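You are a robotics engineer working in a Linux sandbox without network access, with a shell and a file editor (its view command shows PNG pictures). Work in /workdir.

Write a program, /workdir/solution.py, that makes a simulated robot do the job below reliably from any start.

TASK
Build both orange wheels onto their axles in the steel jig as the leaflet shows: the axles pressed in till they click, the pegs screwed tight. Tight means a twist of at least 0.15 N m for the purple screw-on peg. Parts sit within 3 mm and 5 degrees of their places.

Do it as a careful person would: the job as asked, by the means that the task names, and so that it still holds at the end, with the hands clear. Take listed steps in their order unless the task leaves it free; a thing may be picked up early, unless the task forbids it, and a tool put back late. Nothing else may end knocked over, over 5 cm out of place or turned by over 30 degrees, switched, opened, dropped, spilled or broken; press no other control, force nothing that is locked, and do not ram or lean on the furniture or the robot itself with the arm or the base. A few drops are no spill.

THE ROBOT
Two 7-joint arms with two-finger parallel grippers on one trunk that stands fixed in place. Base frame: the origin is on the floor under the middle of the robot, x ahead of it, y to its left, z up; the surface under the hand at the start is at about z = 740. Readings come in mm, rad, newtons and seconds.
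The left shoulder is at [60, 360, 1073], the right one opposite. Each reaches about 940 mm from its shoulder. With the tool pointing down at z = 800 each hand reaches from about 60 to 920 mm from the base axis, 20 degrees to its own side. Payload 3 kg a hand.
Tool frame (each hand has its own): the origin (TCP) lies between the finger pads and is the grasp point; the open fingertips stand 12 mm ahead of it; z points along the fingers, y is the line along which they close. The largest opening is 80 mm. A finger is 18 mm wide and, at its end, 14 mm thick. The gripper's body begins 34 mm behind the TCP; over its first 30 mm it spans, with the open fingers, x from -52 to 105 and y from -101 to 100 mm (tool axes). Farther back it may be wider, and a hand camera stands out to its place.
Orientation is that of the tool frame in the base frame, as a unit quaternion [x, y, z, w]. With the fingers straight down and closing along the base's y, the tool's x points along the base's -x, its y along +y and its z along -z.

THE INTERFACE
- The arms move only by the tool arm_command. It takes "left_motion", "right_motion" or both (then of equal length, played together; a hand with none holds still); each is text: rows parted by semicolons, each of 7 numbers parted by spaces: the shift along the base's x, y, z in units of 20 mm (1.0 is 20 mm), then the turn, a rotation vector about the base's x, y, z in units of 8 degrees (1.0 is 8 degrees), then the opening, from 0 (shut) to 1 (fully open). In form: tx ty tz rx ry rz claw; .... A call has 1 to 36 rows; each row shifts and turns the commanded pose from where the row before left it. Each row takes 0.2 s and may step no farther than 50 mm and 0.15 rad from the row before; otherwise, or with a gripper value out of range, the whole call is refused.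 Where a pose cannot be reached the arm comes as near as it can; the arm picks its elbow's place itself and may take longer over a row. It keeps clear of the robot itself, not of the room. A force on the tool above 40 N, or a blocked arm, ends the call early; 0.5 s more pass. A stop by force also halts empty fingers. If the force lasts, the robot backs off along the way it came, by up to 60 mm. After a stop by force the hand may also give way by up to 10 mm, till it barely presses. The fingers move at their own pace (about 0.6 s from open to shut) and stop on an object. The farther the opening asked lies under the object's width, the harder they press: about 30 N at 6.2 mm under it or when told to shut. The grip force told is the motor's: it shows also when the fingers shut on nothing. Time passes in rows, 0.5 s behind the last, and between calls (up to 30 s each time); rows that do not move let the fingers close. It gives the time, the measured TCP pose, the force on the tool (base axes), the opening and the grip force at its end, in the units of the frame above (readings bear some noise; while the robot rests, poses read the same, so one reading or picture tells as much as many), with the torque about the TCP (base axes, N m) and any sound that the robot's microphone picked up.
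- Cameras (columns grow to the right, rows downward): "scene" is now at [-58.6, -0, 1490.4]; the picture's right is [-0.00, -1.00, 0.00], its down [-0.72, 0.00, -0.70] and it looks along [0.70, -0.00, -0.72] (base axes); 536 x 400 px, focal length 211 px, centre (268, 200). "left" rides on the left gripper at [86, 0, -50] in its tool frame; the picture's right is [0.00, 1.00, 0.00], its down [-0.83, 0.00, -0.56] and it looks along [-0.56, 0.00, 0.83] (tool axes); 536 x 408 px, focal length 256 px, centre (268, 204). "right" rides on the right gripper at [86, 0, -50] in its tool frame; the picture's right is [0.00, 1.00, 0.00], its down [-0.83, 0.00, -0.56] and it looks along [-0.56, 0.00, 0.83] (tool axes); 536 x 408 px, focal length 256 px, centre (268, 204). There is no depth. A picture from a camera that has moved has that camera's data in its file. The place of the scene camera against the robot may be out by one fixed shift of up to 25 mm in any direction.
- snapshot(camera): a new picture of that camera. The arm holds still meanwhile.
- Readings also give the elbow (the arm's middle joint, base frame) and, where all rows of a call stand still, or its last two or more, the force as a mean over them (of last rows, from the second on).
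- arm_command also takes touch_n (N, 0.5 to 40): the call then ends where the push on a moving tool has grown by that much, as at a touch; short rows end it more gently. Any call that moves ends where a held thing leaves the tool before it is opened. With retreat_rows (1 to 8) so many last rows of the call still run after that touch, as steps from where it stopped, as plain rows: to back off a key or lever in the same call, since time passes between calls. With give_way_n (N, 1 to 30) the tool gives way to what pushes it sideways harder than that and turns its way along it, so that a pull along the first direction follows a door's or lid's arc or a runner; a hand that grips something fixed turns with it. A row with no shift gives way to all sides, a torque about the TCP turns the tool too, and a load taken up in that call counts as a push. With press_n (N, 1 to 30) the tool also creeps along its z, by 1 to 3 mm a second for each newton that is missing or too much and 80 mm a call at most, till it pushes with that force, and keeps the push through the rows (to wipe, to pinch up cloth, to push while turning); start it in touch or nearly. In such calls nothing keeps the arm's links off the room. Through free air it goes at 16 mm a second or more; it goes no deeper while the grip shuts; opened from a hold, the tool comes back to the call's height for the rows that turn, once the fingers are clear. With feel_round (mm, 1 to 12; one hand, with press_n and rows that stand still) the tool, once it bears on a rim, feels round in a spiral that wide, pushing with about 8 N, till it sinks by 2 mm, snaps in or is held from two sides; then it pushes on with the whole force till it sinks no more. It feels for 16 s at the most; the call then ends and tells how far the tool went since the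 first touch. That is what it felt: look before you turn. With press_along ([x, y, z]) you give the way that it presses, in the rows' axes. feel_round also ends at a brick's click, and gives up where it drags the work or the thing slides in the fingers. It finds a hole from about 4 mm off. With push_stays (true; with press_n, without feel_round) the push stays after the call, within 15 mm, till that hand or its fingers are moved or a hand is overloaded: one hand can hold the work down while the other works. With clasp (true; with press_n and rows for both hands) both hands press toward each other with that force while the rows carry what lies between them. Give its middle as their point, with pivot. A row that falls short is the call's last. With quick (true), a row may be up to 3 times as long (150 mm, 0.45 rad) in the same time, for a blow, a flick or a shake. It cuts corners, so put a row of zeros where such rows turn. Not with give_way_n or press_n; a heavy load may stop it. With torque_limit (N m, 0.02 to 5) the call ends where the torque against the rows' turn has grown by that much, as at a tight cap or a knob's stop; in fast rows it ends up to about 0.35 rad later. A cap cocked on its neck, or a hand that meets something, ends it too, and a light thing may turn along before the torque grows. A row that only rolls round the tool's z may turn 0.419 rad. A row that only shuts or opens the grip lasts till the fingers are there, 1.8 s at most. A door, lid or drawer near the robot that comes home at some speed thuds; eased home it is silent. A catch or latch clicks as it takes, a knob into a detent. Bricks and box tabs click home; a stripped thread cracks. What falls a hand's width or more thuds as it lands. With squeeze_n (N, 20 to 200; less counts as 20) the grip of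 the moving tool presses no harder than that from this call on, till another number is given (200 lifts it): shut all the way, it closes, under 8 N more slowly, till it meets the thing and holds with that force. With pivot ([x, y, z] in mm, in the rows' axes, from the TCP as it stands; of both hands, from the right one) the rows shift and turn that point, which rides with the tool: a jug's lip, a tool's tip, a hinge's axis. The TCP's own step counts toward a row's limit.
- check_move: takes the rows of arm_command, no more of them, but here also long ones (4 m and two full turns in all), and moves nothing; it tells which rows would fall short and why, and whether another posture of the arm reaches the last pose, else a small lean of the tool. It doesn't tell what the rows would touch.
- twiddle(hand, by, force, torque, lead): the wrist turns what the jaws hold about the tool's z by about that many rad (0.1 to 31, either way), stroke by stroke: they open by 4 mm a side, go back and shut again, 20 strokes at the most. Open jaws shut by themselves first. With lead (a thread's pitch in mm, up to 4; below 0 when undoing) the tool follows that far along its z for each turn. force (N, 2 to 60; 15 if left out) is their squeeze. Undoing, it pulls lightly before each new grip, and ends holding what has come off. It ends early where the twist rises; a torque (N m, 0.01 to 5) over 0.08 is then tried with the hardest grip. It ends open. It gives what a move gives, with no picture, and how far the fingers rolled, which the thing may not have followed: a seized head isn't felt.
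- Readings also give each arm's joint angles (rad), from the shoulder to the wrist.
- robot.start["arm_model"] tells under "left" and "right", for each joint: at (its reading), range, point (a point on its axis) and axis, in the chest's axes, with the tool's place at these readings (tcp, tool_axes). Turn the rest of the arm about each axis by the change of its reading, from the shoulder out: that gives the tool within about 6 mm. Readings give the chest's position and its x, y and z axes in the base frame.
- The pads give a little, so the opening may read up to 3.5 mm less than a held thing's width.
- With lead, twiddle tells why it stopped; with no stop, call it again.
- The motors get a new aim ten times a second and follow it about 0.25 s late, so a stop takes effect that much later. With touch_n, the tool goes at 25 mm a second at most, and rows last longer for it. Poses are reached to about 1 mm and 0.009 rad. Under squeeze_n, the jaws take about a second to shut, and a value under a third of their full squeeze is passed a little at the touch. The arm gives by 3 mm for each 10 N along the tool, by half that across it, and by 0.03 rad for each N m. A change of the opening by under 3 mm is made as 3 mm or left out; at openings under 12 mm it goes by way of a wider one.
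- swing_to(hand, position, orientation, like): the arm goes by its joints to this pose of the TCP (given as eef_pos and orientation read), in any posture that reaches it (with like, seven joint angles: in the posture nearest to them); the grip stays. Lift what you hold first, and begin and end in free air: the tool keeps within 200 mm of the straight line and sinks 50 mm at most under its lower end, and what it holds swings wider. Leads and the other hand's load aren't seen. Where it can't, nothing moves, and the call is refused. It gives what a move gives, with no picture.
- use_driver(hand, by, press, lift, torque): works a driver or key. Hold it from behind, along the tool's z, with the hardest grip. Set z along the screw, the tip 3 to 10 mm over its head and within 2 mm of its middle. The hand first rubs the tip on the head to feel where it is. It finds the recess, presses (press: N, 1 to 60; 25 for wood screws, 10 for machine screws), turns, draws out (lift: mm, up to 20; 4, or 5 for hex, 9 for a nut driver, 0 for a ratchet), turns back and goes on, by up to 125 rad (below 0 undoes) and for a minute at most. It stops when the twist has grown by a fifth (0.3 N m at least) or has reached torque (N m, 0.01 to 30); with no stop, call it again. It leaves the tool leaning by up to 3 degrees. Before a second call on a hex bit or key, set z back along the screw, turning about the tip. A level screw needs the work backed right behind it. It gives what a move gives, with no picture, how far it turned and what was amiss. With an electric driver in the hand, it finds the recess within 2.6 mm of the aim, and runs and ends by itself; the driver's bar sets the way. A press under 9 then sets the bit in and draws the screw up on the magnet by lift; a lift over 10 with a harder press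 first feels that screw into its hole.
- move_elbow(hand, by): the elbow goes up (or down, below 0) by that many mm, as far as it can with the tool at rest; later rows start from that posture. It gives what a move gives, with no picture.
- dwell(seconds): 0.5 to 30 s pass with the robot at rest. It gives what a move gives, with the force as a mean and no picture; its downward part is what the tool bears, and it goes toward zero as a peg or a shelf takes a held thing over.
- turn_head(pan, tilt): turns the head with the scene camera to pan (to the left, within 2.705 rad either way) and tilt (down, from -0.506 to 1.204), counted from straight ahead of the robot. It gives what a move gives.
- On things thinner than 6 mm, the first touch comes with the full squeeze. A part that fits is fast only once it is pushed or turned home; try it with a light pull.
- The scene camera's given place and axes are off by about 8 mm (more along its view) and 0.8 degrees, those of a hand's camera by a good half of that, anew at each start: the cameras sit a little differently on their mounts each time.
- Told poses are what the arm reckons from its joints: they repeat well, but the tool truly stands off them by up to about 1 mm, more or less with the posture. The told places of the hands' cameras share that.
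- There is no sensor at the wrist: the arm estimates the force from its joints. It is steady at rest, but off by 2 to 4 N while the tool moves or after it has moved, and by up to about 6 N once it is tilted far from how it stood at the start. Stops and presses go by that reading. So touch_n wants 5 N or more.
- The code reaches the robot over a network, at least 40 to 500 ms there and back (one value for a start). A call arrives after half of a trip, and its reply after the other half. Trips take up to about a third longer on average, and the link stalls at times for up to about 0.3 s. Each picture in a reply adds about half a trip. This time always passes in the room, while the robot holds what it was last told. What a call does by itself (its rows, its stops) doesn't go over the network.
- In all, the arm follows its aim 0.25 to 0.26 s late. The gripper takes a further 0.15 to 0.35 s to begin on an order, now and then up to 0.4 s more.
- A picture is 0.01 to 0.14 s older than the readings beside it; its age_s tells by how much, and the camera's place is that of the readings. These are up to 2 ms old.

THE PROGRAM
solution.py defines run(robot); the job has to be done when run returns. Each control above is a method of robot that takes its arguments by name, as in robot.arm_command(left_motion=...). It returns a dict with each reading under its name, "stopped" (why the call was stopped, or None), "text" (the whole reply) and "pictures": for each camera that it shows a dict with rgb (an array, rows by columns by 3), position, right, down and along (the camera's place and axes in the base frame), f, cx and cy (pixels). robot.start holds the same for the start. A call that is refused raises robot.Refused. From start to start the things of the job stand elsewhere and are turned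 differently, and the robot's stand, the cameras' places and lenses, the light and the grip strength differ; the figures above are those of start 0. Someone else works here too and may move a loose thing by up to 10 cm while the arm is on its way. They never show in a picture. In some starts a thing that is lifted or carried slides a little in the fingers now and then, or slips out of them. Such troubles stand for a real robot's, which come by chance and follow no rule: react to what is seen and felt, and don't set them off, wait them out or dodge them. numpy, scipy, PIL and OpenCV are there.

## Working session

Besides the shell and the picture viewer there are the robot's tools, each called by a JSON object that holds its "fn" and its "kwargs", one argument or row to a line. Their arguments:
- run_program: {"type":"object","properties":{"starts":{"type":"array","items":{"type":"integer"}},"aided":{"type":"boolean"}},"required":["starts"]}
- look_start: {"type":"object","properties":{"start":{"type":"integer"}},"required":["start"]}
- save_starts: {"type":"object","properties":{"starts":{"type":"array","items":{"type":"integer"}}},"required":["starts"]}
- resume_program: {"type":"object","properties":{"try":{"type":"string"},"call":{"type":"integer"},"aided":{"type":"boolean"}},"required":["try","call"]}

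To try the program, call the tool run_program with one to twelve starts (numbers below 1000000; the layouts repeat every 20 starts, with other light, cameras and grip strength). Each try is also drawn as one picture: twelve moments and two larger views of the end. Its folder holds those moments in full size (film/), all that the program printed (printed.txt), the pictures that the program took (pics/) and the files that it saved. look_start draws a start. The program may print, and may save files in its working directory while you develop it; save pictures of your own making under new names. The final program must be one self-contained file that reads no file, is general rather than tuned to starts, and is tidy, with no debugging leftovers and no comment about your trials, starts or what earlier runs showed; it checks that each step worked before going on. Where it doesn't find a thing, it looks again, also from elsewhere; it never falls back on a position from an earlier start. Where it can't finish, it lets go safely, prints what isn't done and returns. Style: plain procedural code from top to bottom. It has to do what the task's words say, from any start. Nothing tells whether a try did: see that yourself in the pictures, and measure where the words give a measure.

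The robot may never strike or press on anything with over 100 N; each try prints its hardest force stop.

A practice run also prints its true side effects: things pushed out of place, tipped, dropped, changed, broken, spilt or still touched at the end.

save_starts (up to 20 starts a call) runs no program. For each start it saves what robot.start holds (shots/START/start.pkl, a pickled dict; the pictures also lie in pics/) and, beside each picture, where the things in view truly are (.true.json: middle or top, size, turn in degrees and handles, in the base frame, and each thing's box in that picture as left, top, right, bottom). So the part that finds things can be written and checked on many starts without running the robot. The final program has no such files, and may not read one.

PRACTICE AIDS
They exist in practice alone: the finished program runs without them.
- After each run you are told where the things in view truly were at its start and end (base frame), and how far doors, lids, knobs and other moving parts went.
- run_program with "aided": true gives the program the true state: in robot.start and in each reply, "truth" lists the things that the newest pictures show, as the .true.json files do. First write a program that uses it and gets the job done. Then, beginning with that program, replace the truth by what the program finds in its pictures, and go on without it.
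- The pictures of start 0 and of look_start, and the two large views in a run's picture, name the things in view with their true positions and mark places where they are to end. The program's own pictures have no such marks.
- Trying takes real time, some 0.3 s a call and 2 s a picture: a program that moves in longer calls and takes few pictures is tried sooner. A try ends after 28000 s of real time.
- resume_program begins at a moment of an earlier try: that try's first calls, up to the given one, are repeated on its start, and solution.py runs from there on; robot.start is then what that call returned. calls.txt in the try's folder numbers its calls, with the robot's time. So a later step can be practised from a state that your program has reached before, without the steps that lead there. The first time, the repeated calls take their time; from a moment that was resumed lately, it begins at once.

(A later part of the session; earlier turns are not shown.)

```bash
cd /workdir/dev; sed -n 1,480p main.py
```

```text
"""Builds both wheels onto their axles in the jig, step by step as the leaflet shows.

The hand cameras find the kit. Each axle is pressed into the socket of its colour till it clicks, and
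takes a spacer, a bearing, the core tube, the wheel, a bearing and a spacer; then its peg is screwed tight.

Lengths are in mm and angles in rad, in the base frame unless said otherwise.
"""
import contextlib
import itertools

import cv2
import numpy as np
from scipy.optimize import least_squares
from scipy.spatial.transform import Rotation as Rot

X, Y, Z = np.eye(3)
DEG = np.pi / 180
RANDOM = np.random.default_rng(0)

# ---------------------------------------------------------------------------------------------
# The robot
# ---------------------------------------------------------------------------------------------
SIDE = {"left": 1, "right": -1}
OTHER = {"left": "right", "right": "left"}
SHOULDER = np.array([60., 360., 1073.])
WRIST = 207             # behind the TCP
WRIST_OFFSET = 88       # of the forearm's end from the tool's axis
UPPER_ARM, FOREARM = 327, 393
FOREARM_CRANK = 12 * DEG
FOLDED, REACH = 260, 693        # least and most from the shoulder to the forearm's end
EASY_RANGE = (.55, .9, .55, .99, .65, .97)      # the share of each joint's range that is taken to be safe
TABLE = 740             # roughly; it is measured later
FINGERTIP = 12          # ahead of the TCP
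PALM = 29               # how far behind the TCP the tip of an axle may come
PARKED = (-170, 320, 170)       # where a hand waits, as by_board takes it
HANDS_APART = 245
TILTS = (-38, 74)       # how many degrees the hand can tilt at the table: camera underneath, camera on top
# The hand as boxes (x, y, z from and to, in tool axes). The first two are on both sides and move with the opening.
HAND = np.array([
    [-9, 0, -6, 9, 15, 12],             # pads
    [-10, 8, -34, 10, 30, -8],          # fingers
    [-35, -101, -110, 35, 101, -34],    # palm
    [-52, -32, -80, 105, 32, -34],      # camera and its bracket
    [-70, -70, -300, 70, 70, -120],     # wrist
    [9, -8, -34, 38, 8, -16],           # what the camera has to see through
], float)

# ---------------------------------------------------------------------------------------------
# The kit
# ---------------------------------------------------------------------------------------------
BOARD_THICK, PLATE_THICK = 12, 12
JIG = [(40, 130, PLATE_THICK), (51, 30, 8), (20, 141, 8)]       # plate and cleats: half width, half length, height
SOCKET_DEPTH, HEAD_THICK, HUB_PROUD = 7, 8, 4.2
SHAFT = 4               # radius of an axle
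THREAD_PITCH, THREAD_LEAD_IN = 1.25, 3.5
TWIST = .3              # N m, well over what counts as tight

# Every part is a body of revolution about its middle; its axis points up once it is built in.
#   size:  radius and half height
#   grip:  width between the pads, and how far under the part's top the TCP goes
#   body:  cylinders as they look (radius, foot, top, cue);  tyre: radii of a torus
#   rings: circles on the faces (radius, height, cue), seen from above if their height is over 0
#   map:   the map of a view that tells the part from what is round it; the cue of an edge
#          is 1 where that map is higher inside the edge, and -1 where it is higher outside
#   sure:  the likeness from which on the part counts as seen;  sunk: the same in its holder
KINDS = {
    "silver axle": dict(size=(6.5, 30.5), grip=(8, 26), map="grey", sure=.37, sunk=.15, rings=[],
                        body=[(3.8, 17, 30, 1), (3.79, -22.5, 17, .4), (6.3, -30.5, -22.5, .2)]),
    "black axle": dict(size=(6.5, 36.5), grip=(8, 26), map="dark", sure=.55, sunk=.45, rings=[],
                       body=[(3.8, -28.5, 35, 1), (6.4, -36.5, -28.5, 1)]),
    "gold spacer": dict(size=(8, 4.5), grip=(16, 1), map="gold", sure=.65, body=[(7.7, -4.1, 5, 1)],
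                        rings=[(4.1, 4.3, 0), (4.1, -3.9, 0)]),
    "red spacer": dict(size=(8, 7.5), grip=(16, 6), map="red", sure=.65, body=[(7.7, -7.1, 8, 1)],
                       rings=[(4.1, 7.3, 0), (4.1, -6.9, 0)]),
    "bearing": dict(size=(11, 3.5), grip=(22, -1), map="blue", sure=.6, body=[(10.8, -3.3, 3.3, 0)],
                    rings=[(9.2, 3.45, 1), (6.05, 3.45, -1), (9.2, -3.45, 1), (6.05, -3.45, -1)]),
    "core tube": dict(size=(6, 5), grip=(12, 2), map="shine", sure=.65, body=[(5.85, -5.2, 5.2, 0)],
                      rings=[(4.1, 4.6, -1), (4.1, -4.6, -1)]),
    "wheel": dict(size=(55, 12), grip=(31, HUB_PROUD - FINGERTIP), map="orange", sure=.65, body=[],
                  tyre=(43, 11.3), rings=[(39.3, 11.8, -1), (39.3, -11.8, -1)]),
    "peg": dict(size=(17.5, 23), grip=(35, 14), map="purple", sure=.65, body=[(17.2, -23, 23, 1)],
                rings=[(13.2, 22.5, 0), (4.5, -23, 0)]),
    "silver socket": dict(size=(13, 9), map="shine", sure=.55, body=[(12.6, -9, 9, 0)], rings=[(6.8, 8.4, -1)]),
    "black socket": dict(size=(13, 9), map="dark", sure=.7, body=[(12.6, -9, 9, 1)], rings=[(6.8, 8.4, 0)]),
    "holder": dict(size=(13, 8), map="shine", sure=.7, body=[(12.4, -8, 8, 0), (4, 8, 52, 0)],
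                   rings=[(7.3, 8, -1)]),
    "pin": dict(size=(7, 7)),
    "wide pin": dict(size=(10, 7)),
}
# How high over the board a thing's middle is while it waits on its pin or stands in its place.
WAITING = {"wheel": 22, "bearing": 11.5, "gold spacer": 12.5, "red spacer": 15.5, "core tube": 13,
           "holder": 8, "black socket": 21, "silver socket": 21}
# Colours in the plane of log(R/G) and log(B/G), as seen from that of the wood: direction and
# half width in degrees, and the distances between which they fade in.
HUES = {"red": (10, 24, .3, .8), "purple": (74, 28, .2, .7), "blue": (122, 17, .45, .85),
        "orange": (-42, 24, .2, .6), "gold": (-80, 17, .15, .5)}

# ---------------------------------------------------------------------------------------------
# What is known so far
# ---------------------------------------------------------------------------------------------
NOW = {}        # the robot, its newest readings, how many axles have clicked in, how often it has run into something
ARMS = {}       # for each hand: the pose and opening last commanded, and the part that it holds
MOUNT = {}      # for each hand: how its camera sits, and how wood looks to it
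BOARD = {}      # the board's place, axes and extent, points on the jig, and the first views
THINGS = []     # everything found, each with its kind, place and axis


class Trouble(Exception):
    """A step did not go as planned."""


def unit(a):
    return a / np.maximum(np.linalg.norm(a, axis=-1, keepdims=True), 1e-9)


def ramp(x, zero, one):
    return np.clip((x - zero) / (one - zero), 0, 1)


def wrap(angle):
    return (angle + np.pi) % (2 * np.pi) - np.pi


def heading(yaws):
    return np.c_[np.cos(yaws), np.sin(yaws), 0 * yaws]


def apart(a, b):
    """Level distance."""
    return np.linalg.norm(np.subtract(a, b)[..., :2], axis=-1)


def at_height(place, z):
    return np.r_[place[:2], z]


def swing(a, b):
    """The shortest turn that takes direction a to direction b."""
    return Rot.from_rotvec(unit(np.cross(a, b)) * np.arctan2(np.linalg.norm(np.cross(a, b)), a @ b))


def is_two_sided(kind):
    """Whether a part may go on either way up."""
    return kind != "peg" and "axle" not in kind


def is_plain(kind):
    """Whether a thing has no colour to tell it by."""
    return KINDS[kind]["map"] not in HUES


def under(kind, upright):
    """How far a part reaches under its middle; upright is the upward part of its axis."""
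    level = np.sqrt(np.maximum(1 - upright ** 2, 0))
    if kind == "wheel":
        return KINDS[kind]["tyre"][0] * level + KINDS[kind]["size"][1]
    return np.max([r * level - z * upright for r, *ends, _ in KINDS[kind]["body"] for z in ends], axis=0)


def hull(kind, place, axis):
    """Points on the outside of a thing."""
    radius, half = KINDS[kind]["size"]
    angles = np.linspace(0, 2 * np.pi, 6 + int(radius / 2), endpoint=False)
    disc = np.vstack([np.zeros(3)] + [heading(angles) * r for r in np.arange(radius, 0, -20)])
    points = np.vstack([disc + Z * z for z in np.linspace(-half, half, 2 + int(half / 10))])
    if "axle" in kind:                  # only its head is that wide
        points[len(disc):, :2] *= SHAFT / radius
    return place + swing(Z, axis).apply(points)


def add_thing(kind, place, axis=Z, loose=False):
    """Notes a thing, which is loose if nothing holds it.

    Unseen are places where it did not show, missed are those where it surely is not, hindered are failed grips.
    """
    THINGS.append(dict(kind=kind, place=place, axis=axis, loose=loose, lost=False, stack=None, home=place,
                       unseen=[], missed=[], hindered=[]))
    return THINGS[-1]


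def all_of(kind):
    return [thing for thing in THINGS if thing["kind"] == kind]


# ---------------------------------------------------------------------------------------------
# Pictures
# ---------------------------------------------------------------------------------------------
def blur(image, sigma):
    return cv2.GaussianBlur(image, (0, 0), sigma)


def sample(image, pixels):
    return cv2.remap(image, pixels.astype(np.float32), None, cv2.INTER_LINEAR)


def read_picture(hand, picture, tcp, turn, gap):
    """A view: maps of the colours and edges in a picture, with the pose of the hand that took it."""
    logs = np.log(blur(picture["rgb"].astype(np.float32), .7) + 12)
    told = Rot.from_matrix(np.array([picture[k] for k in ("right", "down", "along")]).T)
    mount = MOUNT.setdefault(hand, dict(tcp=told.inv().apply(tcp - picture["position"]), turn=np.zeros(3),
                                        wood=np.median(logs[:220, 100:-100], (0, 1))))
    view = dict(hand=hand, tcp=tcp, turn=turn, gap=gap, told=told, f=picture["f"],
                centre=np.array([picture["cx"], picture["cy"]]) - .5)
    logs -= mount["wood"]
    red, blue = logs[..., 0] - logs[..., 1], logs[..., 2] - logs[..., 1]
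    hue, strength = np.degrees(np.arctan2(blue, red)), np.hypot(red, blue)
    for name, (middle, width, faint, full) in HUES.items():
        view[name] = ramp(abs(hue - middle), width + 4, width - 4) * ramp(strength, faint, full)
    view["shine"] = 1.5 * logs.mean(2)
    view["dark"] = ramp(logs.max(2), -.2, -1.)
    view["grey"] = np.tanh(2.5 * ramp(blue - red, .08, .6))
    view["grey"] *= 1 - np.maximum.reduce([view["blue"], view["purple"], view["dark"]])
    view["odd"] = ramp(abs(view["shine"] - blur(view["shine"], 5)), .15, .45)
    across, down = cv2.Scharr(logs, -1, 1, 0) / 32, cv2.Scharr(logs, -1, 0, 1) / 32
    slope = np.sqrt((across ** 2 + down ** 2).sum(2) + .04 ** 2)
    view["edge"] = np.dstack([(across ** 2 - down ** 2).sum(2), 2 * (across * down).sum(2)])
    view["edge"] /= (slope * (slope + .15))[..., None]
    place_camera(view)
    return view


def place_camera(view):
    """Puts a view's camera where its mount says, and masks the fingers and the picture's border."""
    mount = MOUNT[view["hand"]]
    view["axes"] = (view["told"] * Rot.from_rotvec(mount["turn"])).as_matrix()
    view["eye"] = view["tcp"] - view["axes"] @ mount["tcp"]
    view["free"] = np.pad(np.ones_like(view["dark"][3:-3, 3:-3]), 3)
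    for profile in ([(-1, 11), (15, 11), (-1, -7), (15, -7)], [(8, -6), (17, -6), (21, -27), (33, -27)]):
        for side in (1, -1):
            corners = [(x, side * (view["gap"] / 2 + y), z) for x in (-9, 9) for y, z in profile]
            blot(view["free"], project(view, view["tcp"] + view["turn"].apply(corners)))


def blot(image, pixels):
    cv2.fillConvexPoly(image, cv2.convexHull(np.clip(pixels, -2000, 2000).astype(np.int32)), 0)


def project(view, points):
    seen = (points - view["eye"]) @ view["axes"]
    return seen[..., :2] / np.maximum(seen[..., 2:], 1) * view["f"] + view["centre"]


def cast(view, pixels, height):
    """Where the rays of these pixels come down to that height."""
    rays = np.c_[(pixels - view["centre"]) / view["f"], np.ones(len(pixels))] @ view["axes"].T
    return view["eye"] + rays * (height - view["eye"][2]) / np.minimum(rays[:, 2:], -.01)


def outline(view, kind, places, axes):
    """For each pose of a part: pixels on its edges and on its axis, outward normals, what shows, and the cues."""
    shape = KINDS[kind]
    height = ((view["eye"] - places) * axes).sum(1, keepdims=True)
    front = view["eye"] - places - height * axes
    far = np.linalg.norm(front, axis=1, keepdims=True) + 1e-9
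    frames = np.stack([front / far, np.cross(axes, front / far), axes], 1)
    angles = np.linspace(0, 2 * np.pi, 48 if kind == "wheel" else 24, endpoint=False)
    curves = []

    def pixels(r, angle, z):
        local = np.stack(np.broadcast_arrays(r * np.cos(angle), r * np.sin(angle), z), -1)
        return project(view, places[:, None] + local @ frames)

    def add(points, along, inside, shows, cue):
        normals = along[..., ::-1] * (1, -1)
        normals *= np.sign((normals * (points - inside)).sum(-1, keepdims=True))
        shows, cue, _ = np.broadcast_arrays(shows, cue, points[..., 0])
        curves.append((*np.broadcast_arrays(points, inside), normals, shows, cue))

    def add_circle(r, z, shows, cue):
        points = pixels(r, angles, z)
        add(points, (np.roll(points, -1, 1) - np.roll(points, 1, 1)) / 2, points.mean(1, keepdims=True), shows, cue)

    for r, foot, top, cue in shape["body"]:
        near = far * np.cos(angles) > r
        for z, facing in ((foot, height < foot), (top, height > top)):
            if sum(z in ends and wide >= r for wide, *ends, _ in shape["body"]) == 1:
                add_circle(r, z, near | facing, (near ^ facing) * cue)
        levels = np.linspace(foot, top, 2 * int(np.clip(2 * (top - foot) / r, 4, 16)) + 1)[1::2]
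        for angle in np.arccos(np.minimum(r / far, 1)) * [[[1]], [[-1]]]:
            points = pixels(r, angle, levels)
            add(points, np.gradient(points, axis=1), pixels(0, angle, levels), far > r, cue)
    for r, z, cue in shape["rings"]:
        add_circle(r, z, (height - z) * z > 0, cue)
    if kind == "wheel":
        r, thick = shape["tyre"]
        out, up = far * np.cos(angles) - r, abs(height)
        graze = np.arctan2(up, out) - np.arccos(np.minimum(thick / np.hypot(out, up), 1))
        add_circle(r + thick * np.cos(graze), thick * np.sin(graze) * np.sign(height), True, 1)
    return [np.concatenate(column, 1) for column in zip(*curves)]


def likeness(views, kind, places, axes=Z):
    """How well the views bear out a part at each of these poses: 0 not at all, over 1 very well."""
    places, axes = np.broadcast_arrays(np.atleast_2d(places), axes)
    if len(places) > 300:
        return np.concatenate([likeness(views, kind, places[k:k + 300], axes[k:k + 300])
                               for k in range(0, len(places), 300)])
    total, seen = np.zeros((2, len(places)))
    for view in views:
        some = (abs(project(view, places) - view["centre"]) < view["centre"] + 10).all(1)
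        if not some.any():
            continue
        points, middles, normals, shows, cues = outline(view, kind, places[some], axes[some])
        length = np.linalg.norm(normals, axis=-1) * shows + 1e-9
        weight = length * sample(view["free"], points)
        normals = unit(normals)
        nx, ny = normals[..., 0], normals[..., 1]
        edge = sample(view["edge"], points)
        edge = edge[..., 0] * (nx * nx - ny * ny) + edge[..., 1] * 2 * nx * ny
        image = view[KINDS[kind]["map"]]
        if kind == "silver axle":       # its crest is greyer than wood, and a little less grey than the jig
            crest, *beside = (sample(image, middles + k * (points - middles)) for k in (0, 1.4, -1.4))
            on_jig = ramp(crest, .4, .6) * (ground(places[some], 1) > BOARD["place"][2])[:, None]
            step = crest - np.maximum(*beside) + .7 * on_jig * ramp(np.minimum(*beside) - crest, 0, .1)
        else:
            steps = [sample(image, points - k * normals) - sample(image, points + k * normals) for k in (1, 2)]
            step = np.tanh(sum(steps) / 2)
        if kind == "core tube":         # when it lies, its side shows as a grey patch
            middle = project(view, places[some])[:, None]
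            inner, outer = (sample(view["grey"], middle + k * (points - middle)) for k in (.4, 1.6))
            edge += .6 * np.maximum(0, (inner - outer).mean(1, keepdims=True)) * (1 - axes[some, 2:] ** 2)
        total[some] += (edge * weight).sum(1) / length.sum(1)
        total[some] += (step * weight * cues).sum(1) / ((length * abs(cues)).sum(1) + 1)
        seen[some] += weight.sum(1) / length.sum(1)
    return total / np.maximum(seen, .6 * min(len(views), 3 if "axle" in kind else 2))


def climb(score, seeds, spread, count=64, rounds=9):
    """Random search for the highest score, from the best of the seeds on. Gives the point and its score."""
    best = np.atleast_2d(seeds).astype(float)
    best = best[np.argsort(-score(best))[:3]]
    middle, shape = best[0], np.diag(spread).astype(float)
    for k in range(rounds):
        tried = np.vstack([best, middle + RANDOM.normal(size=(count * (1 if k else 3), len(middle))) @ shape.T])
        scores = score(tried)
        elite = tried[np.argsort(-scores)[:count // 8]]
        best, middle = elite[:3], elite.mean(0)
        shape = np.linalg.cholesky(np.cov(elite.T) + .15 * shape @ shape.T + 1e-12 * np.eye(len(middle)))
    return best[0], scores.max()


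# ---------------------------------------------------------------------------------------------
# Finding things in views
# ---------------------------------------------------------------------------------------------
def may_stand(kind, places):
    """Where a thing may be: not in a known one, and if it is plain, among the others."""
    free, among = np.ones(len(places), bool), np.full(len(places), not is_plain(kind))
    for thing in THINGS:
        free &= apart(places, thing["place"]) > KINDS[thing["kind"]]["size"][0] + 3
        among |= (apart(places, thing["place"]) < 160) & (not thing["loose"])
    if "socket" in kind:                # they stand side by side on the jig, in the middle of the board
        among &= abs((places - BOARD["place"]) @ BOARD["axes"][1]) < JIG[0][1]
        for other in all_of("black socket"):
            among &= abs((places - other["place"]) @ BOARD["axes"][0]) < JIG[0][0] / 2
    return free & among


def without_known(view):
    """A view in which the known things are masked, so that no piece of them passes for something else."""
    view = dict(view, free=view["free"].copy())
    for thing in THINGS:
        blot(view["free"], project(view, hull(thing["kind"], thing["place"], thing["axis"])))
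    return view


def spot(views, kind, height, most):
    """The places of upright things with their middle at that height, the likeliest first."""
    radius, sure = KINDS[kind]["size"][0], KINDS[kind]["sure"]
    pitch, seeds = 1.2 + radius / 25, []
    if is_plain(kind):
        views = [without_known(view) for view in views]
    for view in views:
        hint = blur(view[KINDS[kind]["map"].replace("shine", "odd")], radius * .7) * view["free"]
        places = cast(view, np.argwhere(hint[::2, ::2] > .08)[:, ::-1] * 2., height)
        seeds.append(places[apart(places, view["eye"]) < 1.9 * (view["eye"][2] - height)])
    seeds = np.unique(np.round(np.vstack(seeds) / pitch), axis=0) * (pitch, pitch, 0) + Z * height
    seeds = seeds[may_stand(kind, seeds)]
    scores, found = likeness(views, kind, seeds), []
    while len(found) < most + 2 and scores.max(initial=0) > sure / 2:
        found.append(fit_level(views, kind, seeds[scores.argmax()], pitch / 2))
        scores[apart(seeds, seeds[scores.argmax()]) < 2 * radius + 5] = 0
    return [place for place, score in sorted(found, key=lambda f: -f[1]) if score > sure][:most]


def spot_twins(views, kind, height):
    """The places of two plain things, which bear each other out: the board's halves mirror each other."""
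    one, other = (wheel["place"] for wheel in all_of("wheel"))
    across, best, found = unit(one - other), .7 * KINDS[kind]["sure"], []
    for place in spot(views, kind, height, 3):
        twin, score = fit_level(views, kind, place + across * ((one + other - 2 * place) @ across), 1.5)
        if score > best and apart(place, twin) > 50:
            best, found = score, [place, twin]
    return found


def fit_level(views, kind, place, spread):
    """The best place at the same height for an upright thing, and its likeness there."""
    seeds = RANDOM.normal(size=(int(10 + 60 * spread ** 2), 2)) * spread
    offset, score = climb(lambda xy: likeness(views, kind, place + xy @ [X, Y]), seeds, (.7, .7), 32, 6)
    return place + offset @ [X, Y], score


def ground(places, doubt):
    """The height of the table, the board or the jig's plate: near an edge the lower (doubt -1) or the higher (1)."""
    on_board = overhang(places).max(-1) < 25 * doubt
    on_plate = (abs((places - BOARD["plate"]) @ BOARD["axes"].T)[..., :2] - JIG[0][:2]).max(-1) < 3 * doubt
    return BOARD["place"][2] - BOARD_THICK * ~on_board + PLATE_THICK * on_plate


def fit_pose(views, kind, places, axes, settled=.04):
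    """The best pose of a loose part from these guesses on, with its likeness; settled favours a square rest."""

    def score(poses):
        places, axes = poses[:, :3], unit(poses[:, 3:])
        over = places[:, 2] - under(kind, axes[:, 2]) - [ground(places, doubt) for doubt in (-1, 1)]
        square = np.exp(-(np.sin(2 * np.arccos(np.clip(axes[:, 2], -1, 1))) / .15) ** 2)
        resting = np.exp(-(abs(over).min(0) / 1.5) ** 2)
        return likeness(views, kind, places, axes) + settled * (square + resting - 2) - ramp(over[0], -2, -20)

    pose, best = climb(score, np.c_[places, axes], (1.5, 1.5, 1.5, .07, .07, .07), 96, 12)
    place, axis = pose[:3], unit(pose[3:])
    if score(np.r_[place, -axis][None])[0] > best + 1e-6 or (is_two_sided(kind) and axis[2] < 0):
        axis = -axis
    return place, Z if axis[2] > np.cos(4 * DEG) and kind != "wheel" else axis, best


def blobs(view, part):
    """Pixels where something like that part shows, and where nothing known explains it."""
    kind, board = part["kind"], BOARD["place"][2]
    hint = view[KINDS[kind]["map"]]
    places = cast(view, np.indices(hint.shape)[::-1].reshape(2, -1).T, board).reshape(hint.shape + (3,))
    if is_plain(kind):                  # then whatever the first views did not show will do
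        before = min(BOARD["views"], key=lambda old: np.linalg.norm(old["eye"] - view["eye"]))
        hint = np.max([view[name] - sample(cv2.dilate(before[name], np.ones((5, 5))), project(before, places))
                       for name in ("grey", "odd", "dark")], axis=0, initial=0)
    hint = hint * view["free"] * (apart(places, view["eye"]) < 1.9 * (view["eye"][2] - board))
    hint *= overhang(places)[..., 0] < 110      # farther back stands the leaflet, with pictures of the parts
    spared = "holder" if "axle" in kind else None
    for thing in THINGS:
        if thing is not part and (thing["kind"] == kind or (is_plain(kind) and thing["kind"] != spared)):
            blot(hint, project(view, hull(thing["kind"], np.zeros(3), thing["axis"]) * 1.2 + thing["place"]))
    wide = KINDS[kind]["size"][0] * view["f"] / (view["eye"][2] - board)
    hint = blur(hint, .7 * wide)
    peaks = np.argwhere((hint > .04) & (hint == cv2.dilate(hint, np.ones((2 * int(wide) + 9,) * 2))))
    return sorted(peaks[:, ::-1], key=lambda p: -hint[p[1], p[0]])[:4]


def find_loose(views, part):
    """The likeliest pose of a part anywhere in the newest of the views: place, axis and likeness."""
    kind = part["kind"]
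    count = 8000 if "axle" in kind else 2000
    radius, half = KINDS[kind]["size"]
    best = (part["place"], part["axis"], 0)
    tilts = [0, 30, 55, 90] if is_two_sided(kind) else [0, 20, 75, 90, 105]
    tilts = {"wheel": [0, 15], "peg": [0, 90, 180]}.get(kind, tilts)
    ruled_out = part["missed"] + [thing["place"] for thing in all_of(kind) if thing is not part]
    for pixel, tilt in itertools.product(blobs(views[-1], part), tilts):
        tilt = (tilt + RANDOM.normal(size=(count, 1)) * (10 if tilt % 90 else 2)) * DEG
        axes = np.sin(tilt) * heading(RANDOM.uniform(0, 2 * np.pi, count)) + np.cos(tilt) * Z
        floors = RANDOM.choice([-BOARD_THICK, 0, 0, PLATE_THICK] * 6 + [*range(2, 20, 2), *range(16, 75, 7)], count)
        heights = BOARD["place"][2] + floors + under(kind, axes[:, 2])
        shown = axes * RANDOM.uniform(-1, 1, (count, 1)) * max(0, half - radius)
        places = cast(views[-1], pixel[None], heights[:, None] + shown[:, 2:]) - shown
        places += RANDOM.normal(size=(count, 2)) @ [X, Y] * (1 + radius / 7)
        found = fit_pose(views, kind, places, axes, .15 if kind == "core tube" else .04)
        if found[2] > best[2] and all(np.linalg.norm(found[0] - place) > 1.5 * radius for place in ruled_out):
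            best = found
    return best


def find_pads(views):
    """Sets where a hand's camera sits, from the dark finger pads in its views."""
    # Edges of a pad (y counts from its face): from, to, and a step from the dark side to the light one.
    edges = np.array([[(8.1, 9.5, -5.7), (8.1, 9.5, 10), (0, .5, 0)],
                      [(-8.1, 8.05, -5.7), (8.1, 8.05, -5.7), (0, .6, 0)],
                      [(8.1, 1, 10), (8.1, 9.5, 10), (0, 0, .6)],
                      [(-8.1, 1, -5.7), (-8.1, 8, -5.7), (0, 0, -.5)]])
    along = np.linspace(.08, .92, 8)[:, None, None]

    def shade(view, tcps, side, step):
```

```bash
cd /workdir/dev; sed -n 480,960p main.py
```

```text
    def shade(view, tcps, side, step):
        points = edges[:, 0] * (1 - along) + edges[:, 1] * along + step * edges[:, 2] + Y * view["gap"] / 2
        seen = tcps[:, None] + view["turn"].apply(points.reshape(-1, 3) * (1, side, 1)) @ view["axes"]
        return sample(view["shine"], seen[..., :2] / seen[..., 2:] * view["f"] + view["centre"])

    def contrast(tcps, step):
        return sum(np.tanh((shade(view, tcps, side, step) - shade(view, tcps, side, -step)) / 2).mean(1)
                   for view in views for side in (1, -1))

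    mount = MOUNT[views[0]["hand"]]
    seeds = np.vstack([mount["tcp"], mount["tcp"] + RANDOM.normal(size=(12000, 3)) * (5, 5, 10)])
    rough, _ = climb(lambda tcps: contrast(tcps, 3), seeds, (1, 1, 2))
    mount["tcp"], _ = climb(lambda tcps: contrast(tcps, 1), rough, (.7, .7, 1.5), 96, 12)
    for view in views:
        place_camera(view)


def calibrate(views, board):
    """Turns a hand's camera till its views agree on where the coloured parts are. Gives the board's height."""
    mount = MOUNT[views[0]["hand"]]
    find_pads(views)
    marks = [(view, kind, place, project(view, place[None])) for view in views
             for kind in ("bearing", "gold spacer", "red spacer", "wheel")
             for place in spot([view], kind, board + WAITING[kind], 2)]
    same = np.array([[a[1] == b[1] and apart(a[2], b[2]) < 20 for b in marks] for a in marks], float)
    if same.sum() < len(marks) + 8:
        raise Trouble("too few parts show to set the camera by")

    def misfit(x):
        mount["turn"] = x[:3]
        for view in views:
            place_camera(view)
        places = np.vstack([cast(view, pixel, x[3] + WAITING[kind]) for view, kind, _, pixel in marks])
        far = np.linalg.norm(places - [mark[0]["eye"] for mark in marks], axis=1, keepdims=True)
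        scatter = (places - same @ places / same.sum(1, keepdims=True)) * 180 / far
        return np.r_[scatter.ravel(), x[:3] * 25, (x[3] - board) / 20]

    best = least_squares(misfit, np.r_[mount["turn"], board], loss="soft_l1", f_scale=.3, x_scale=(.01, .01, .01, 1)).x
    misfit(best)
    return best[3]


# ---------------------------------------------------------------------------------------------
# Moving
# ---------------------------------------------------------------------------------------------
def reading(hand, name):
    return np.array(NOW["readings"][f"{hand}_{name}"], float)


def pose_of(hand):
    return reading(hand, "eef_pos"), Rot.from_quat(reading(hand, "orientation"))


def note(reply):
    """Keeps the readings of a reply. Gives why the call was stopped, or an empty text."""
    NOW["readings"] = reply
    heard, stopped = str(reply.get("heard")), reply["stopped"] or ""
    NOW["clicks"] += ("snap" in heard or "click" in heard) - ("pop" in heard)
    NOW["knocks"] += "passed its limit" in stopped or "blocked" in stopped
    return stopped


def look(hand):
    picture = NOW["robot"].snapshot(camera=hand)["pictures"][hand]
    return read_picture(hand, picture, *pose_of(hand), reading(hand, "finger_gap"))


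def pointing(yaw, lean=0):
    """Fingers down, turned by yaw about the vertical; the hand leans to its camera's side."""
    return Rot.from_euler("yz", (np.pi - lean, yaw))


def outward(hand, place):
    """The direction from the shoulder to a place, as a yaw."""
    return np.arctan2(place[1] - SHOULDER[1] * SIDE[hand], place[0] - SHOULDER[0])


def unfold(hand, place, turn):
    """A pose as seven numbers: place, tilt as a rotation vector, and yaw within the range of the wrist."""
    tilt = swing(-Z, turn.apply(Z))
    closing = (tilt.inv() * turn).apply(Y)
    middle = outward(hand, place) - SIDE[hand] * 45 * DEG
    return np.r_[place, tilt.as_rotvec(), middle + wrap(np.arctan2(-closing[0], closing[1]) - middle)]


def move(hand, poses, step=45, rest=0, **guard):
    """Goes through poses (place, turn, opening). Gives why it was stopped, or an empty text."""
    arm, rows, length = ARMS[hand], [], 0
    for place, turn, gap in poses:
        start, end = unfold(hand, arm["place"], arm["turn"]), unfold(hand, place, turn)
        offset, tilt, yaw = np.split(end - start, [3, 6])
        count = int(max(np.linalg.norm(offset) / step, (np.linalg.norm(tilt) + abs(yaw[0])) / .14)) + 1
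        way = np.linspace(start, end, count + 1)
        turns = Rot.from_rotvec(way[:, 3:6]) * Rot.from_rotvec(way[:, 6:] * Z) * pointing(0)
        spins = (turns[1:] * turns[:-1].inv()).as_rotvec()
        rows += [np.r_[offset / count / 20, spin / (8 * DEG), gap / 80] for spin in spins]
        length += np.linalg.norm(offset)
        arm.update(place=np.array(place, float), turn=turn, gap=gap, parked=False)
    rows += [np.r_[np.zeros(6), arm["gap"] / 80]] * rest
    for k in range(0, len(rows), 36):
        text = "; ".join(" ".join(f"{value:.5f}" for value in row) for row in rows[k:k + 36])
        stopped = note(NOW["robot"].arm_command(**{f"{hand}_motion": text}, **guard))
        if stopped:
            break
    if stopped or "press_n" in guard:
        forget_aim(hand)
    elif length > 10 and not guard:
        correct_aim(hand)
    if arm["load"] and ("left the tool" in stopped or reading(hand, "finger_gap") < 3):
        arm["load"]["part"].update(place=arm["place"], lost=True)
        arm["load"] = None
        raise Trouble("it slipped out of the fingers")
    return stopped


def forget_aim(hand):
    """After a stop or a press, only the measured pose tells what is commanded."""
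    place, turn = pose_of(hand)
    ARMS[hand].update(place=place, turn=turn, trust=0)


def correct_aim(hand):
    """Rows count from the commanded pose, so each free move is used to know that one better."""
    arm = ARMS[hand]
    place, turn = pose_of(hand)
    askew = (turn * arm["turn"].inv()).as_rotvec()
    arm["short"] = max(np.linalg.norm(place - arm["place"]), 80 * np.linalg.norm(askew)) - (0 if arm["trust"] else 12)
    arm["trust"] = 1 if arm["short"] > 3 else min(arm["trust"] + 1, 10)
    arm["place"] = arm["place"] + (place - arm["place"]) / arm["trust"]
    arm["turn"] = Rot.from_rotvec(askew / arm["trust"]) * arm["turn"]


def shift(hand, by, **how):
    arm = ARMS[hand]
    return move(hand, [(arm["place"] + by, arm["turn"], arm["gap"])], **how)


def set_jaws(hand, gap):
    ARMS[hand]["gap"] = gap
    shift(hand, 0)


def press(hand, force, **how):
    """Pushes straight down, then takes the push off again."""
    move(hand, [], rest=2 if how else 5, press_n=force, press_along=[0, 0, -1], **how)
    shift(hand, Z * (0 if how else .4 * force))
    forget_aim(hand)


def boxes(gap):
    """The boxes of the hand at that opening."""
    spread = np.zeros_like(HAND)
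    spread[:2, [1, 4]] = gap / 2
    return HAND + spread


def corners(gap):
    """The corners of the hand's solid boxes, eight for each, in tool axes."""
    return np.array([(box[x], side * box[4], box[z]) for box in boxes(gap)[:-1]
                     for x in (0, 3) for side in (1, -1) for z in (2, 5)])


def obstacles(part=None, stack=None):
    """Points on all known things but that part and what belongs to that stack."""
    things = [thing for thing in THINGS if thing is not part and not thing["lost"]]
    return np.vstack([BOARD.get("jig", np.zeros(3))] + [hull(thing["kind"], thing["place"], thing["axis"])
                     for thing in things if stack is None or thing["stack"] is not stack])


def round_about(part):
    """Points on what is near a part; also under it, for the hand comes straight down."""
    points = obstacles(part)
    points = np.vstack([points[apart(points, part["place"]) < 220] - Z * down for down in (0, 25, 50)])
    return np.vstack([np.zeros(3), points[points[:, 2] > BOARD["place"][2] - BOARD_THICK]])


def clearances(place, turn, gap, points):
    """How near each box of the hand comes to the points."""
    local = turn.inv().apply(points - place).T
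    local[1] = abs(local[1])
    low, high = np.split(boxes(gap)[..., None], 2, axis=1)
    return np.maximum(low - local, local - high).max(1).min(1)


def room(place, turn, gap, points):
    """How near the solid parts of the hand come to the points."""
    return clearances(place, turn, gap, points)[:-1].min()


def unwind(hand):
    """If the joints have wandered far from their middle, lifts the hand and swings back to the first posture."""
    robot = NOW["robot"]
    low, high = np.array(robot.start["arm_model"][hand]["range"]).T
    used = abs(2 * reading(hand, "joint angles") - low - high) / (high - low)
    if (used[:6] > EASY_RANGE).any():
        shift(hand, Z * max(0, TABLE + 260 - ARMS[hand]["place"][2]))
        place, turn, joints = (robot.start[f"{hand}_{name}"] for name in ("eef_pos", "orientation", "joint angles"))
        with contextlib.suppress(robot.Refused):
            note(robot.swing_to(hand=hand, position=place, orientation=turn, like=joints))
            forget_aim(hand)


def travel(hand, place, turn, gap=None, rest=2):
    """Goes up, across over everything on the way, and down to a pose."""
    arm, load = ARMS[hand], ARMS[hand]["load"]
    gap = arm["gap"] if gap is None else gap
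    points = obstacles(load and load["part"])
    outside = corners(gap)
    if load:
        outside = np.vstack([outside, hull(load["part"]["kind"], load["place"], load["axis"])])
    for margin in (15, 60):
        unwind(hand)
        way = np.linspace(arm["place"], place, 20)
        tops = points[apart(points[:, None], way).min(1) < 125, 2]
        hang = max(-posture.apply(outside)[:, 2].min() for posture in (arm["turn"], turn))
        height = max(arm["place"][2], place[2], tops.max(initial=TABLE + 50) + hang + margin)
        poses = [(at_height(arm["place"], height), arm["turn"], arm["gap"]), (at_height(place, height), turn, gap),
                 (place, turn, gap)]
        stopped = move(hand, poses, 35 if load else 45, rest)
        if not stopped and arm["short"] < 6:
            return
        if "blocked" in stopped:
            break
    raise Trouble("the arm does not get there")


def park(hand):
    if not ARMS[hand]["parked"]:
        travel(hand, *by_board(hand, *PARKED), rest=1)
        ARMS[hand]["parked"] = True


def by_board(hand, ahead, aside, up, yaw=0, lean=0):
    """A pose given from midway between the wheels, mirrored for the right hand; angles in degrees."""
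    return (BOARD["place"] + np.array([ahead, aside * SIDE[hand], up]) @ BOARD["axes"],
            pointing(BOARD["yaw"] + yaw * DEG * SIDE[hand], lean * DEG))


def hand_for(place):
    return "left" if (place - BOARD["place"]) @ BOARD["axes"][1] > 0 else "right"


def overhang(points):
    """How far points lie beyond the board's far, left, near and right edge."""
    local = ((points - BOARD["place"]) @ BOARD["axes"].T)[..., :2]
    return np.concatenate([local - BOARD["high"], BOARD["low"] - local], -1)


def strain(hand, place, turn):
    """How hard a pose is on the arm: by its reach, and by the bend and the twist of the wrist."""
    fingers = turn.apply(Z)
    arm = place - WRIST * fingers - SHOULDER * (1, SIDE[hand], 1)
    arm -= WRIST_OFFSET * unit(arm - fingers * (arm @ fingers))
    stretch = np.linalg.norm(arm)
    spread = np.arccos(min(1, (FOREARM ** 2 + stretch ** 2 - UPPER_ARM ** 2) / (2 * FOREARM * stretch)))
    pitch = np.arcsin(arm[2] / stretch) - spread - FOREARM_CRANK
    bend = fingers @ (unit(arm * (1, 1, 0)) * np.sin(pitch) - Z * np.cos(pitch)) / DEG
    twist = (unfold(hand, place, turn)[6] - outward(hand, place)) / DEG
    return (10 * max(0, stretch - REACH) + 2 * max(0, FOLDED - stretch) + 3 * max(0, 8 - bend)
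            + abs(twist) / 15 + 10 * max(0, abs(twist + 45 * SIDE[hand]) - 148))


def awkwardness(hand, place, turn, gap, points):
    """What speaks against a pose: the strain, and nearness to things, to the other hand and to what is not known."""
    body, wrist = place + turn.apply(corners(gap)[16:]), place - WRIST * turn.apply(Z)
    hard, clear = strain(hand, place, turn), clearances(place, turn, gap, points)
    cost = hard + 3 * max(0, hard - 50) + 5 * max(0, 8 - clear.min()) + 250 * ramp(clear[:-1].min(), 3, 0)
    cost += 4 * max(0, HANDS_APART - apart([place, wrist], by_board(OTHER[hand], *PARKED)[0]).min())

    # Only over the board and on the robot's side of it is the room known to be free.
    beyond = overhang(body)
    over = body[:, 2] - BOARD["place"][2] + BOARD_THICK * (beyond.min(0).max() > 0)
    cost += 10 * max(0, 4 - over.min()) + max(0, overhang(wrist)[[0, 1, 3]].max())
    return cost + .25 * max(0, (beyond[:, [0, 1, 3]].max(1) - np.minimum(.7 * over, 110)).max())


# ---------------------------------------------------------------------------------------------
# Looking round
# ---------------------------------------------------------------------------------------------
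# Poses to look from, as by_board takes them. The further ones are for what the first do not show.
FIRST_LOOKS = [(-270, 230, 240, 0, -15), (-150, 270, 190), (-90, 60, 150, -10), (-100, 250, 135, -50),
               (-90, 300, 140, 40)]
FURTHER_LOOKS = [(-130, 0, 260), (-20, 150, 200, 0, 10), (-50, 400, 230), (-220, 400, 200, 30),
                 (-260, 30, 170, -40, -15), (-150, 200, 160, 70), (-30, 300, 300, -20, 10)]


def find_board():
    """Finds the board by the two wheels on it, from high up."""
    wheels = []
    for ahead, aside in ((540, 230), (660, 300), (460, 380)):
        for hand in SIDE:
            travel(hand, np.array([ahead, aside * SIDE[hand], TABLE + 350.]), pointing(0), 80)
            view = look(hand)
            find_pads([view])
            wheels += spot([view], "wheel", TABLE + BOARD_THICK + WAITING["wheel"], 2)
        wheels.sort(key=lambda place: place[1])
        if wheels and apart(wheels[0], wheels[-1]) > 200:
            left = unit(wheels[-1] - wheels[0])
            BOARD.update(place=at_height((wheels[0] + wheels[-1]) / 2, TABLE + BOARD_THICK),
                         axes=np.array([np.cross(left, Z), left, Z]), yaw=np.arctan2(-left[0], left[1]),
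                         low=np.zeros(2), high=np.zeros(2), plate=np.zeros(3))
            return
    raise Trouble("the wheels are not to be seen")


def look_from(hand, where):
    """A view from that pose, or from as near to it as the arm gets."""
    park(OTHER[hand])
    with contextlib.suppress(Trouble):
        travel(hand, *by_board(hand, *where), 80)
    return look(hand)


def take_stock():
    """Sets both cameras, and finds all parts and the jig."""
    views, heights = [], []
    for hand in SIDE:
        own = [look_from(hand, where) for where in FIRST_LOOKS]
        heights.append(calibrate(own, calibrate(own, BOARD["place"][2])))
        views += own
    BOARD.update(place=at_height(BOARD["place"], np.mean(heights)), views=views)

    further = [(hand, where) for where in FURTHER_LOOKS for hand in SIDE]
    for kind, count in (("wheel", 2), ("bearing", 4), ("gold spacer", 2), ("red spacer", 2), ("peg", 2),
                        ("black socket", 1), ("holder", 2), ("silver socket", 1), ("core tube", 2)):
        add_found(views, kind, count)
        while len(all_of(kind)) < count:
            if not further:
                raise Trouble(f"a {kind} is not to be seen")
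            views.append(look_from(*further.pop(0)))
            add_found(views, kind, count)
    add_fixtures()

    def standing(kind, holder):
        return at_height(holder["place"], BOARD["place"][2] + KINDS[kind]["size"][1])

    holders = all_of("holder")
    holders.sort(key=lambda holder: likeness(views, "black axle", standing("black axle", holder))[0])
    for kind, holder in zip(("silver axle", "black axle"), holders):
        add_thing(kind, standing(kind, holder))


def add_fixtures():
    """Notes the pins that the parts wait on, and the jig under the sockets."""
    for thing in THINGS[:]:
        if thing["kind"] in WAITING and "grip" in KINDS[thing["kind"]]:
            pin = "wide pin" if thing["kind"] in ("bearing", "wheel") else "pin"
            add_thing(pin, at_height(thing["home"], BOARD["place"][2] + KINDS[pin]["size"][1]))
    between = (all_of("silver socket")[0]["place"] + all_of("black socket")[0]["place"]) / 2
    grid = [(x, y, top) for wide, long, top in JIG
            for x in np.linspace(-wide, wide, wide // 5) for y in np.linspace(-long, long, long // 5)]
    BOARD["plate"] = at_height(between, BOARD["place"][2])
    BOARD["jig"] = BOARD["plate"] + grid @ BOARD["axes"]


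def add_found(views, kind, count):
    """Adds the things of a kind that show in the views, up to that many in all. The board reaches round them."""
    if kind in WAITING:
        height, missing = BOARD["place"][2] + WAITING[kind], count - len(all_of(kind))
        twins = is_plain(kind) and count == 2
        for place in spot_twins(views, kind, height) if twins else spot(views, kind, height, missing):
            add_thing(kind, place)
            local = (BOARD["axes"] @ (place - BOARD["place"]))[:2]
            BOARD.update(low=np.minimum(BOARD["low"], local - 55), high=np.maximum(BOARD["high"], local + 55))
        return
    for view in views * count:
        if len(all_of(kind)) < count:
            part = add_thing(kind, np.zeros(3), loose=True)
            others = [other for other in views if other is not view and other["hand"] == view["hand"]]
            part["place"], part["axis"], score = find_loose(others + [view], part)
            if score < KINDS[kind]["sure"]:
                THINGS.pop()


def seek(part):
    """Looks for a part that is not where it was, from the nearest places first."""
    kind, sure, views = part["kind"], KINDS[part["kind"]]["sure"], []
    looks = [(hand, where) for where in FIRST_LOOKS + FURTHER_LOOKS for hand in SIDE]
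    detour = 300 if is_plain(kind) else 150
    looks.sort(key=lambda one: apart(by_board(one[0], *one[1])[0], part["place"]) + detour * (one[1] in FURTHER_LOOKS))
    rests = [(part["home"], 1)]
    if "axle" in kind:                  # it may have landed on the rim of its holder
        rests.append((part["home"] + Z * 2 * KINDS["holder"]["size"][1], 5))
    for hand, where in looks:
        views = views[-2:] + [look_from(hand, where)]
        if is_plain(kind) and len(views) < 3:
            continue
        back, at_home = max((fit_level(views, kind, *rest) for rest in rests), key=lambda found: found[1])
        at_home *= all(apart(back, place) > 5 for place in part["missed"])
        place, axis, score = max(find_loose(views, part), (back, Z, at_home), key=lambda found: found[2])
        if "axle" in kind and at_home > max(KINDS[kind]["sunk"], score - .3):
            part.update(place=back, axis=Z, loose=False, lost=False)
            return
        if score > sure * (1.4 if len(views) < 2 else 1.15):
            hindered = part["hindered"] if apart(place, part["place"]) < 8 else []
            part.update(place=place, axis=axis, loose=True, lost=False, hindered=hindered)
            return
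    raise Trouble(f"the {kind} is not to be seen")


def bare_places(hand):
    """The places in front of the board where the table shows barest."""
    places, points = [], obstacles(ARMS[hand]["load"]["part"])
    for ahead, aside in itertools.product((-90, -125), (60, 130, 200, 270)):
        place = by_board(hand, BOARD["low"][0] + ahead, aside, -BOARD_THICK)[0]
        patch = place + np.moveaxis(np.mgrid[-60:61:3, -60:61:3], 0, -1) @ [X, Y]
        bare = max(sample(view["free"] * (1 - view["odd"]), project(view, patch)).mean() for view in BOARD["views"])
        if apart(points, place).min() > 80:
            places.append((place, bare))
    enough = min(.97, max((bare for _, bare in places), default=0))
    return [place for place, bare in places if bare >= enough]


# ---------------------------------------------------------------------------------------------
# Picking up and setting down
# ---------------------------------------------------------------------------------------------
def is_upright(part):
    return part["axis"][2] > .7


def is_lying(part):
    return bool(abs(part["axis"][2]) <= .7)


def opening(kind):
    return KINDS[kind]["grip"][0] + (5 if kind == "wheel" else 12)


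def grip_pose(part, yaw, lean, offset):
    """The pose that grips a part across its axis, as deep as what it rests on allows.

    The offset takes the grip along an axle, or to the side of a ring.
    """
    kind, axis = part["kind"], part["axis"]
    along = KINDS[kind]["size"][1] - KINDS[kind]["grip"][1]
    closing = pointing(yaw).apply(Y)
    if is_lying(part):
        up, across = Z, unit(np.cross(axis, Z))
        closing = across if across @ closing > 0 else -across
        place = part["place"] + axis * (0 if is_two_sided(kind) else along + 3)
    else:
        up = axis * np.sign(axis[2])
        closing, place = unit(closing - up * (closing @ up)), part["place"] + up * along
    place = place + offset * (np.cross(closing, up) if is_two_sided(kind) else axis)
    fingers = Rot.from_rotvec(-lean * closing).apply(-up)
    if kind == "wheel":
        floor = place @ up - FINGERTIP
    elif part["loose"]:
        floor = part["place"] @ up - under(kind, axis @ up) + (1.4 if is_lying(part) else 2)
    else:
        floor = BOARD["place"][2] + 2.5
    place = place + up * max(0, floor + FINGERTIP * np.cos(lean) + HAND[0, 3] * abs(np.sin(lean)) - place @ up)
    return place, Rot.from_matrix(np.c_[np.cross(closing, fingers), closing, fingers])


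def steadiness(kind):
    """By how many degrees a part may be set down askew and still right itself."""
    return .8 * np.arctan2(*KINDS[kind]["size"]) / DEG


def grip_gaps(part):
    """The openings at which the fingers need room: by a loose part, also when they have closed."""
    return [opening(part["kind"])] + [KINDS[part["kind"]]["grip"][0]] * part["loose"]


def has_room(part, grip):
    points = round_about(part)
    return not part["loose"] or all(room(*grip_pose(part, *grip), gap, points) > 1 for gap in grip_gaps(part))


def plan_grip(hand, part, stack):
    """The best grip (yaw, lean and offset) and what speaks against it. A lying part is taken so as to stand it up."""
    kind, points = part["kind"], round_about(part)
    leans = np.array([0, 4, 8, 12, 16, 20, 24, -8, -16, -24, -32, -39, -45]) * DEG
    goal = stack["place"] + Z * 35
    onward = {lean: abs(lean) / DEG + awkwardness(hand, goal, pointing(outward(hand, goal) + np.pi * (lean < 0), lean),
                                                 0, np.zeros((1, 3))) for lean in leans}

    def cost(grip):
        place, turn = grip_pose(part, *grip)
        held = turn.inv().apply(part["axis"])
```

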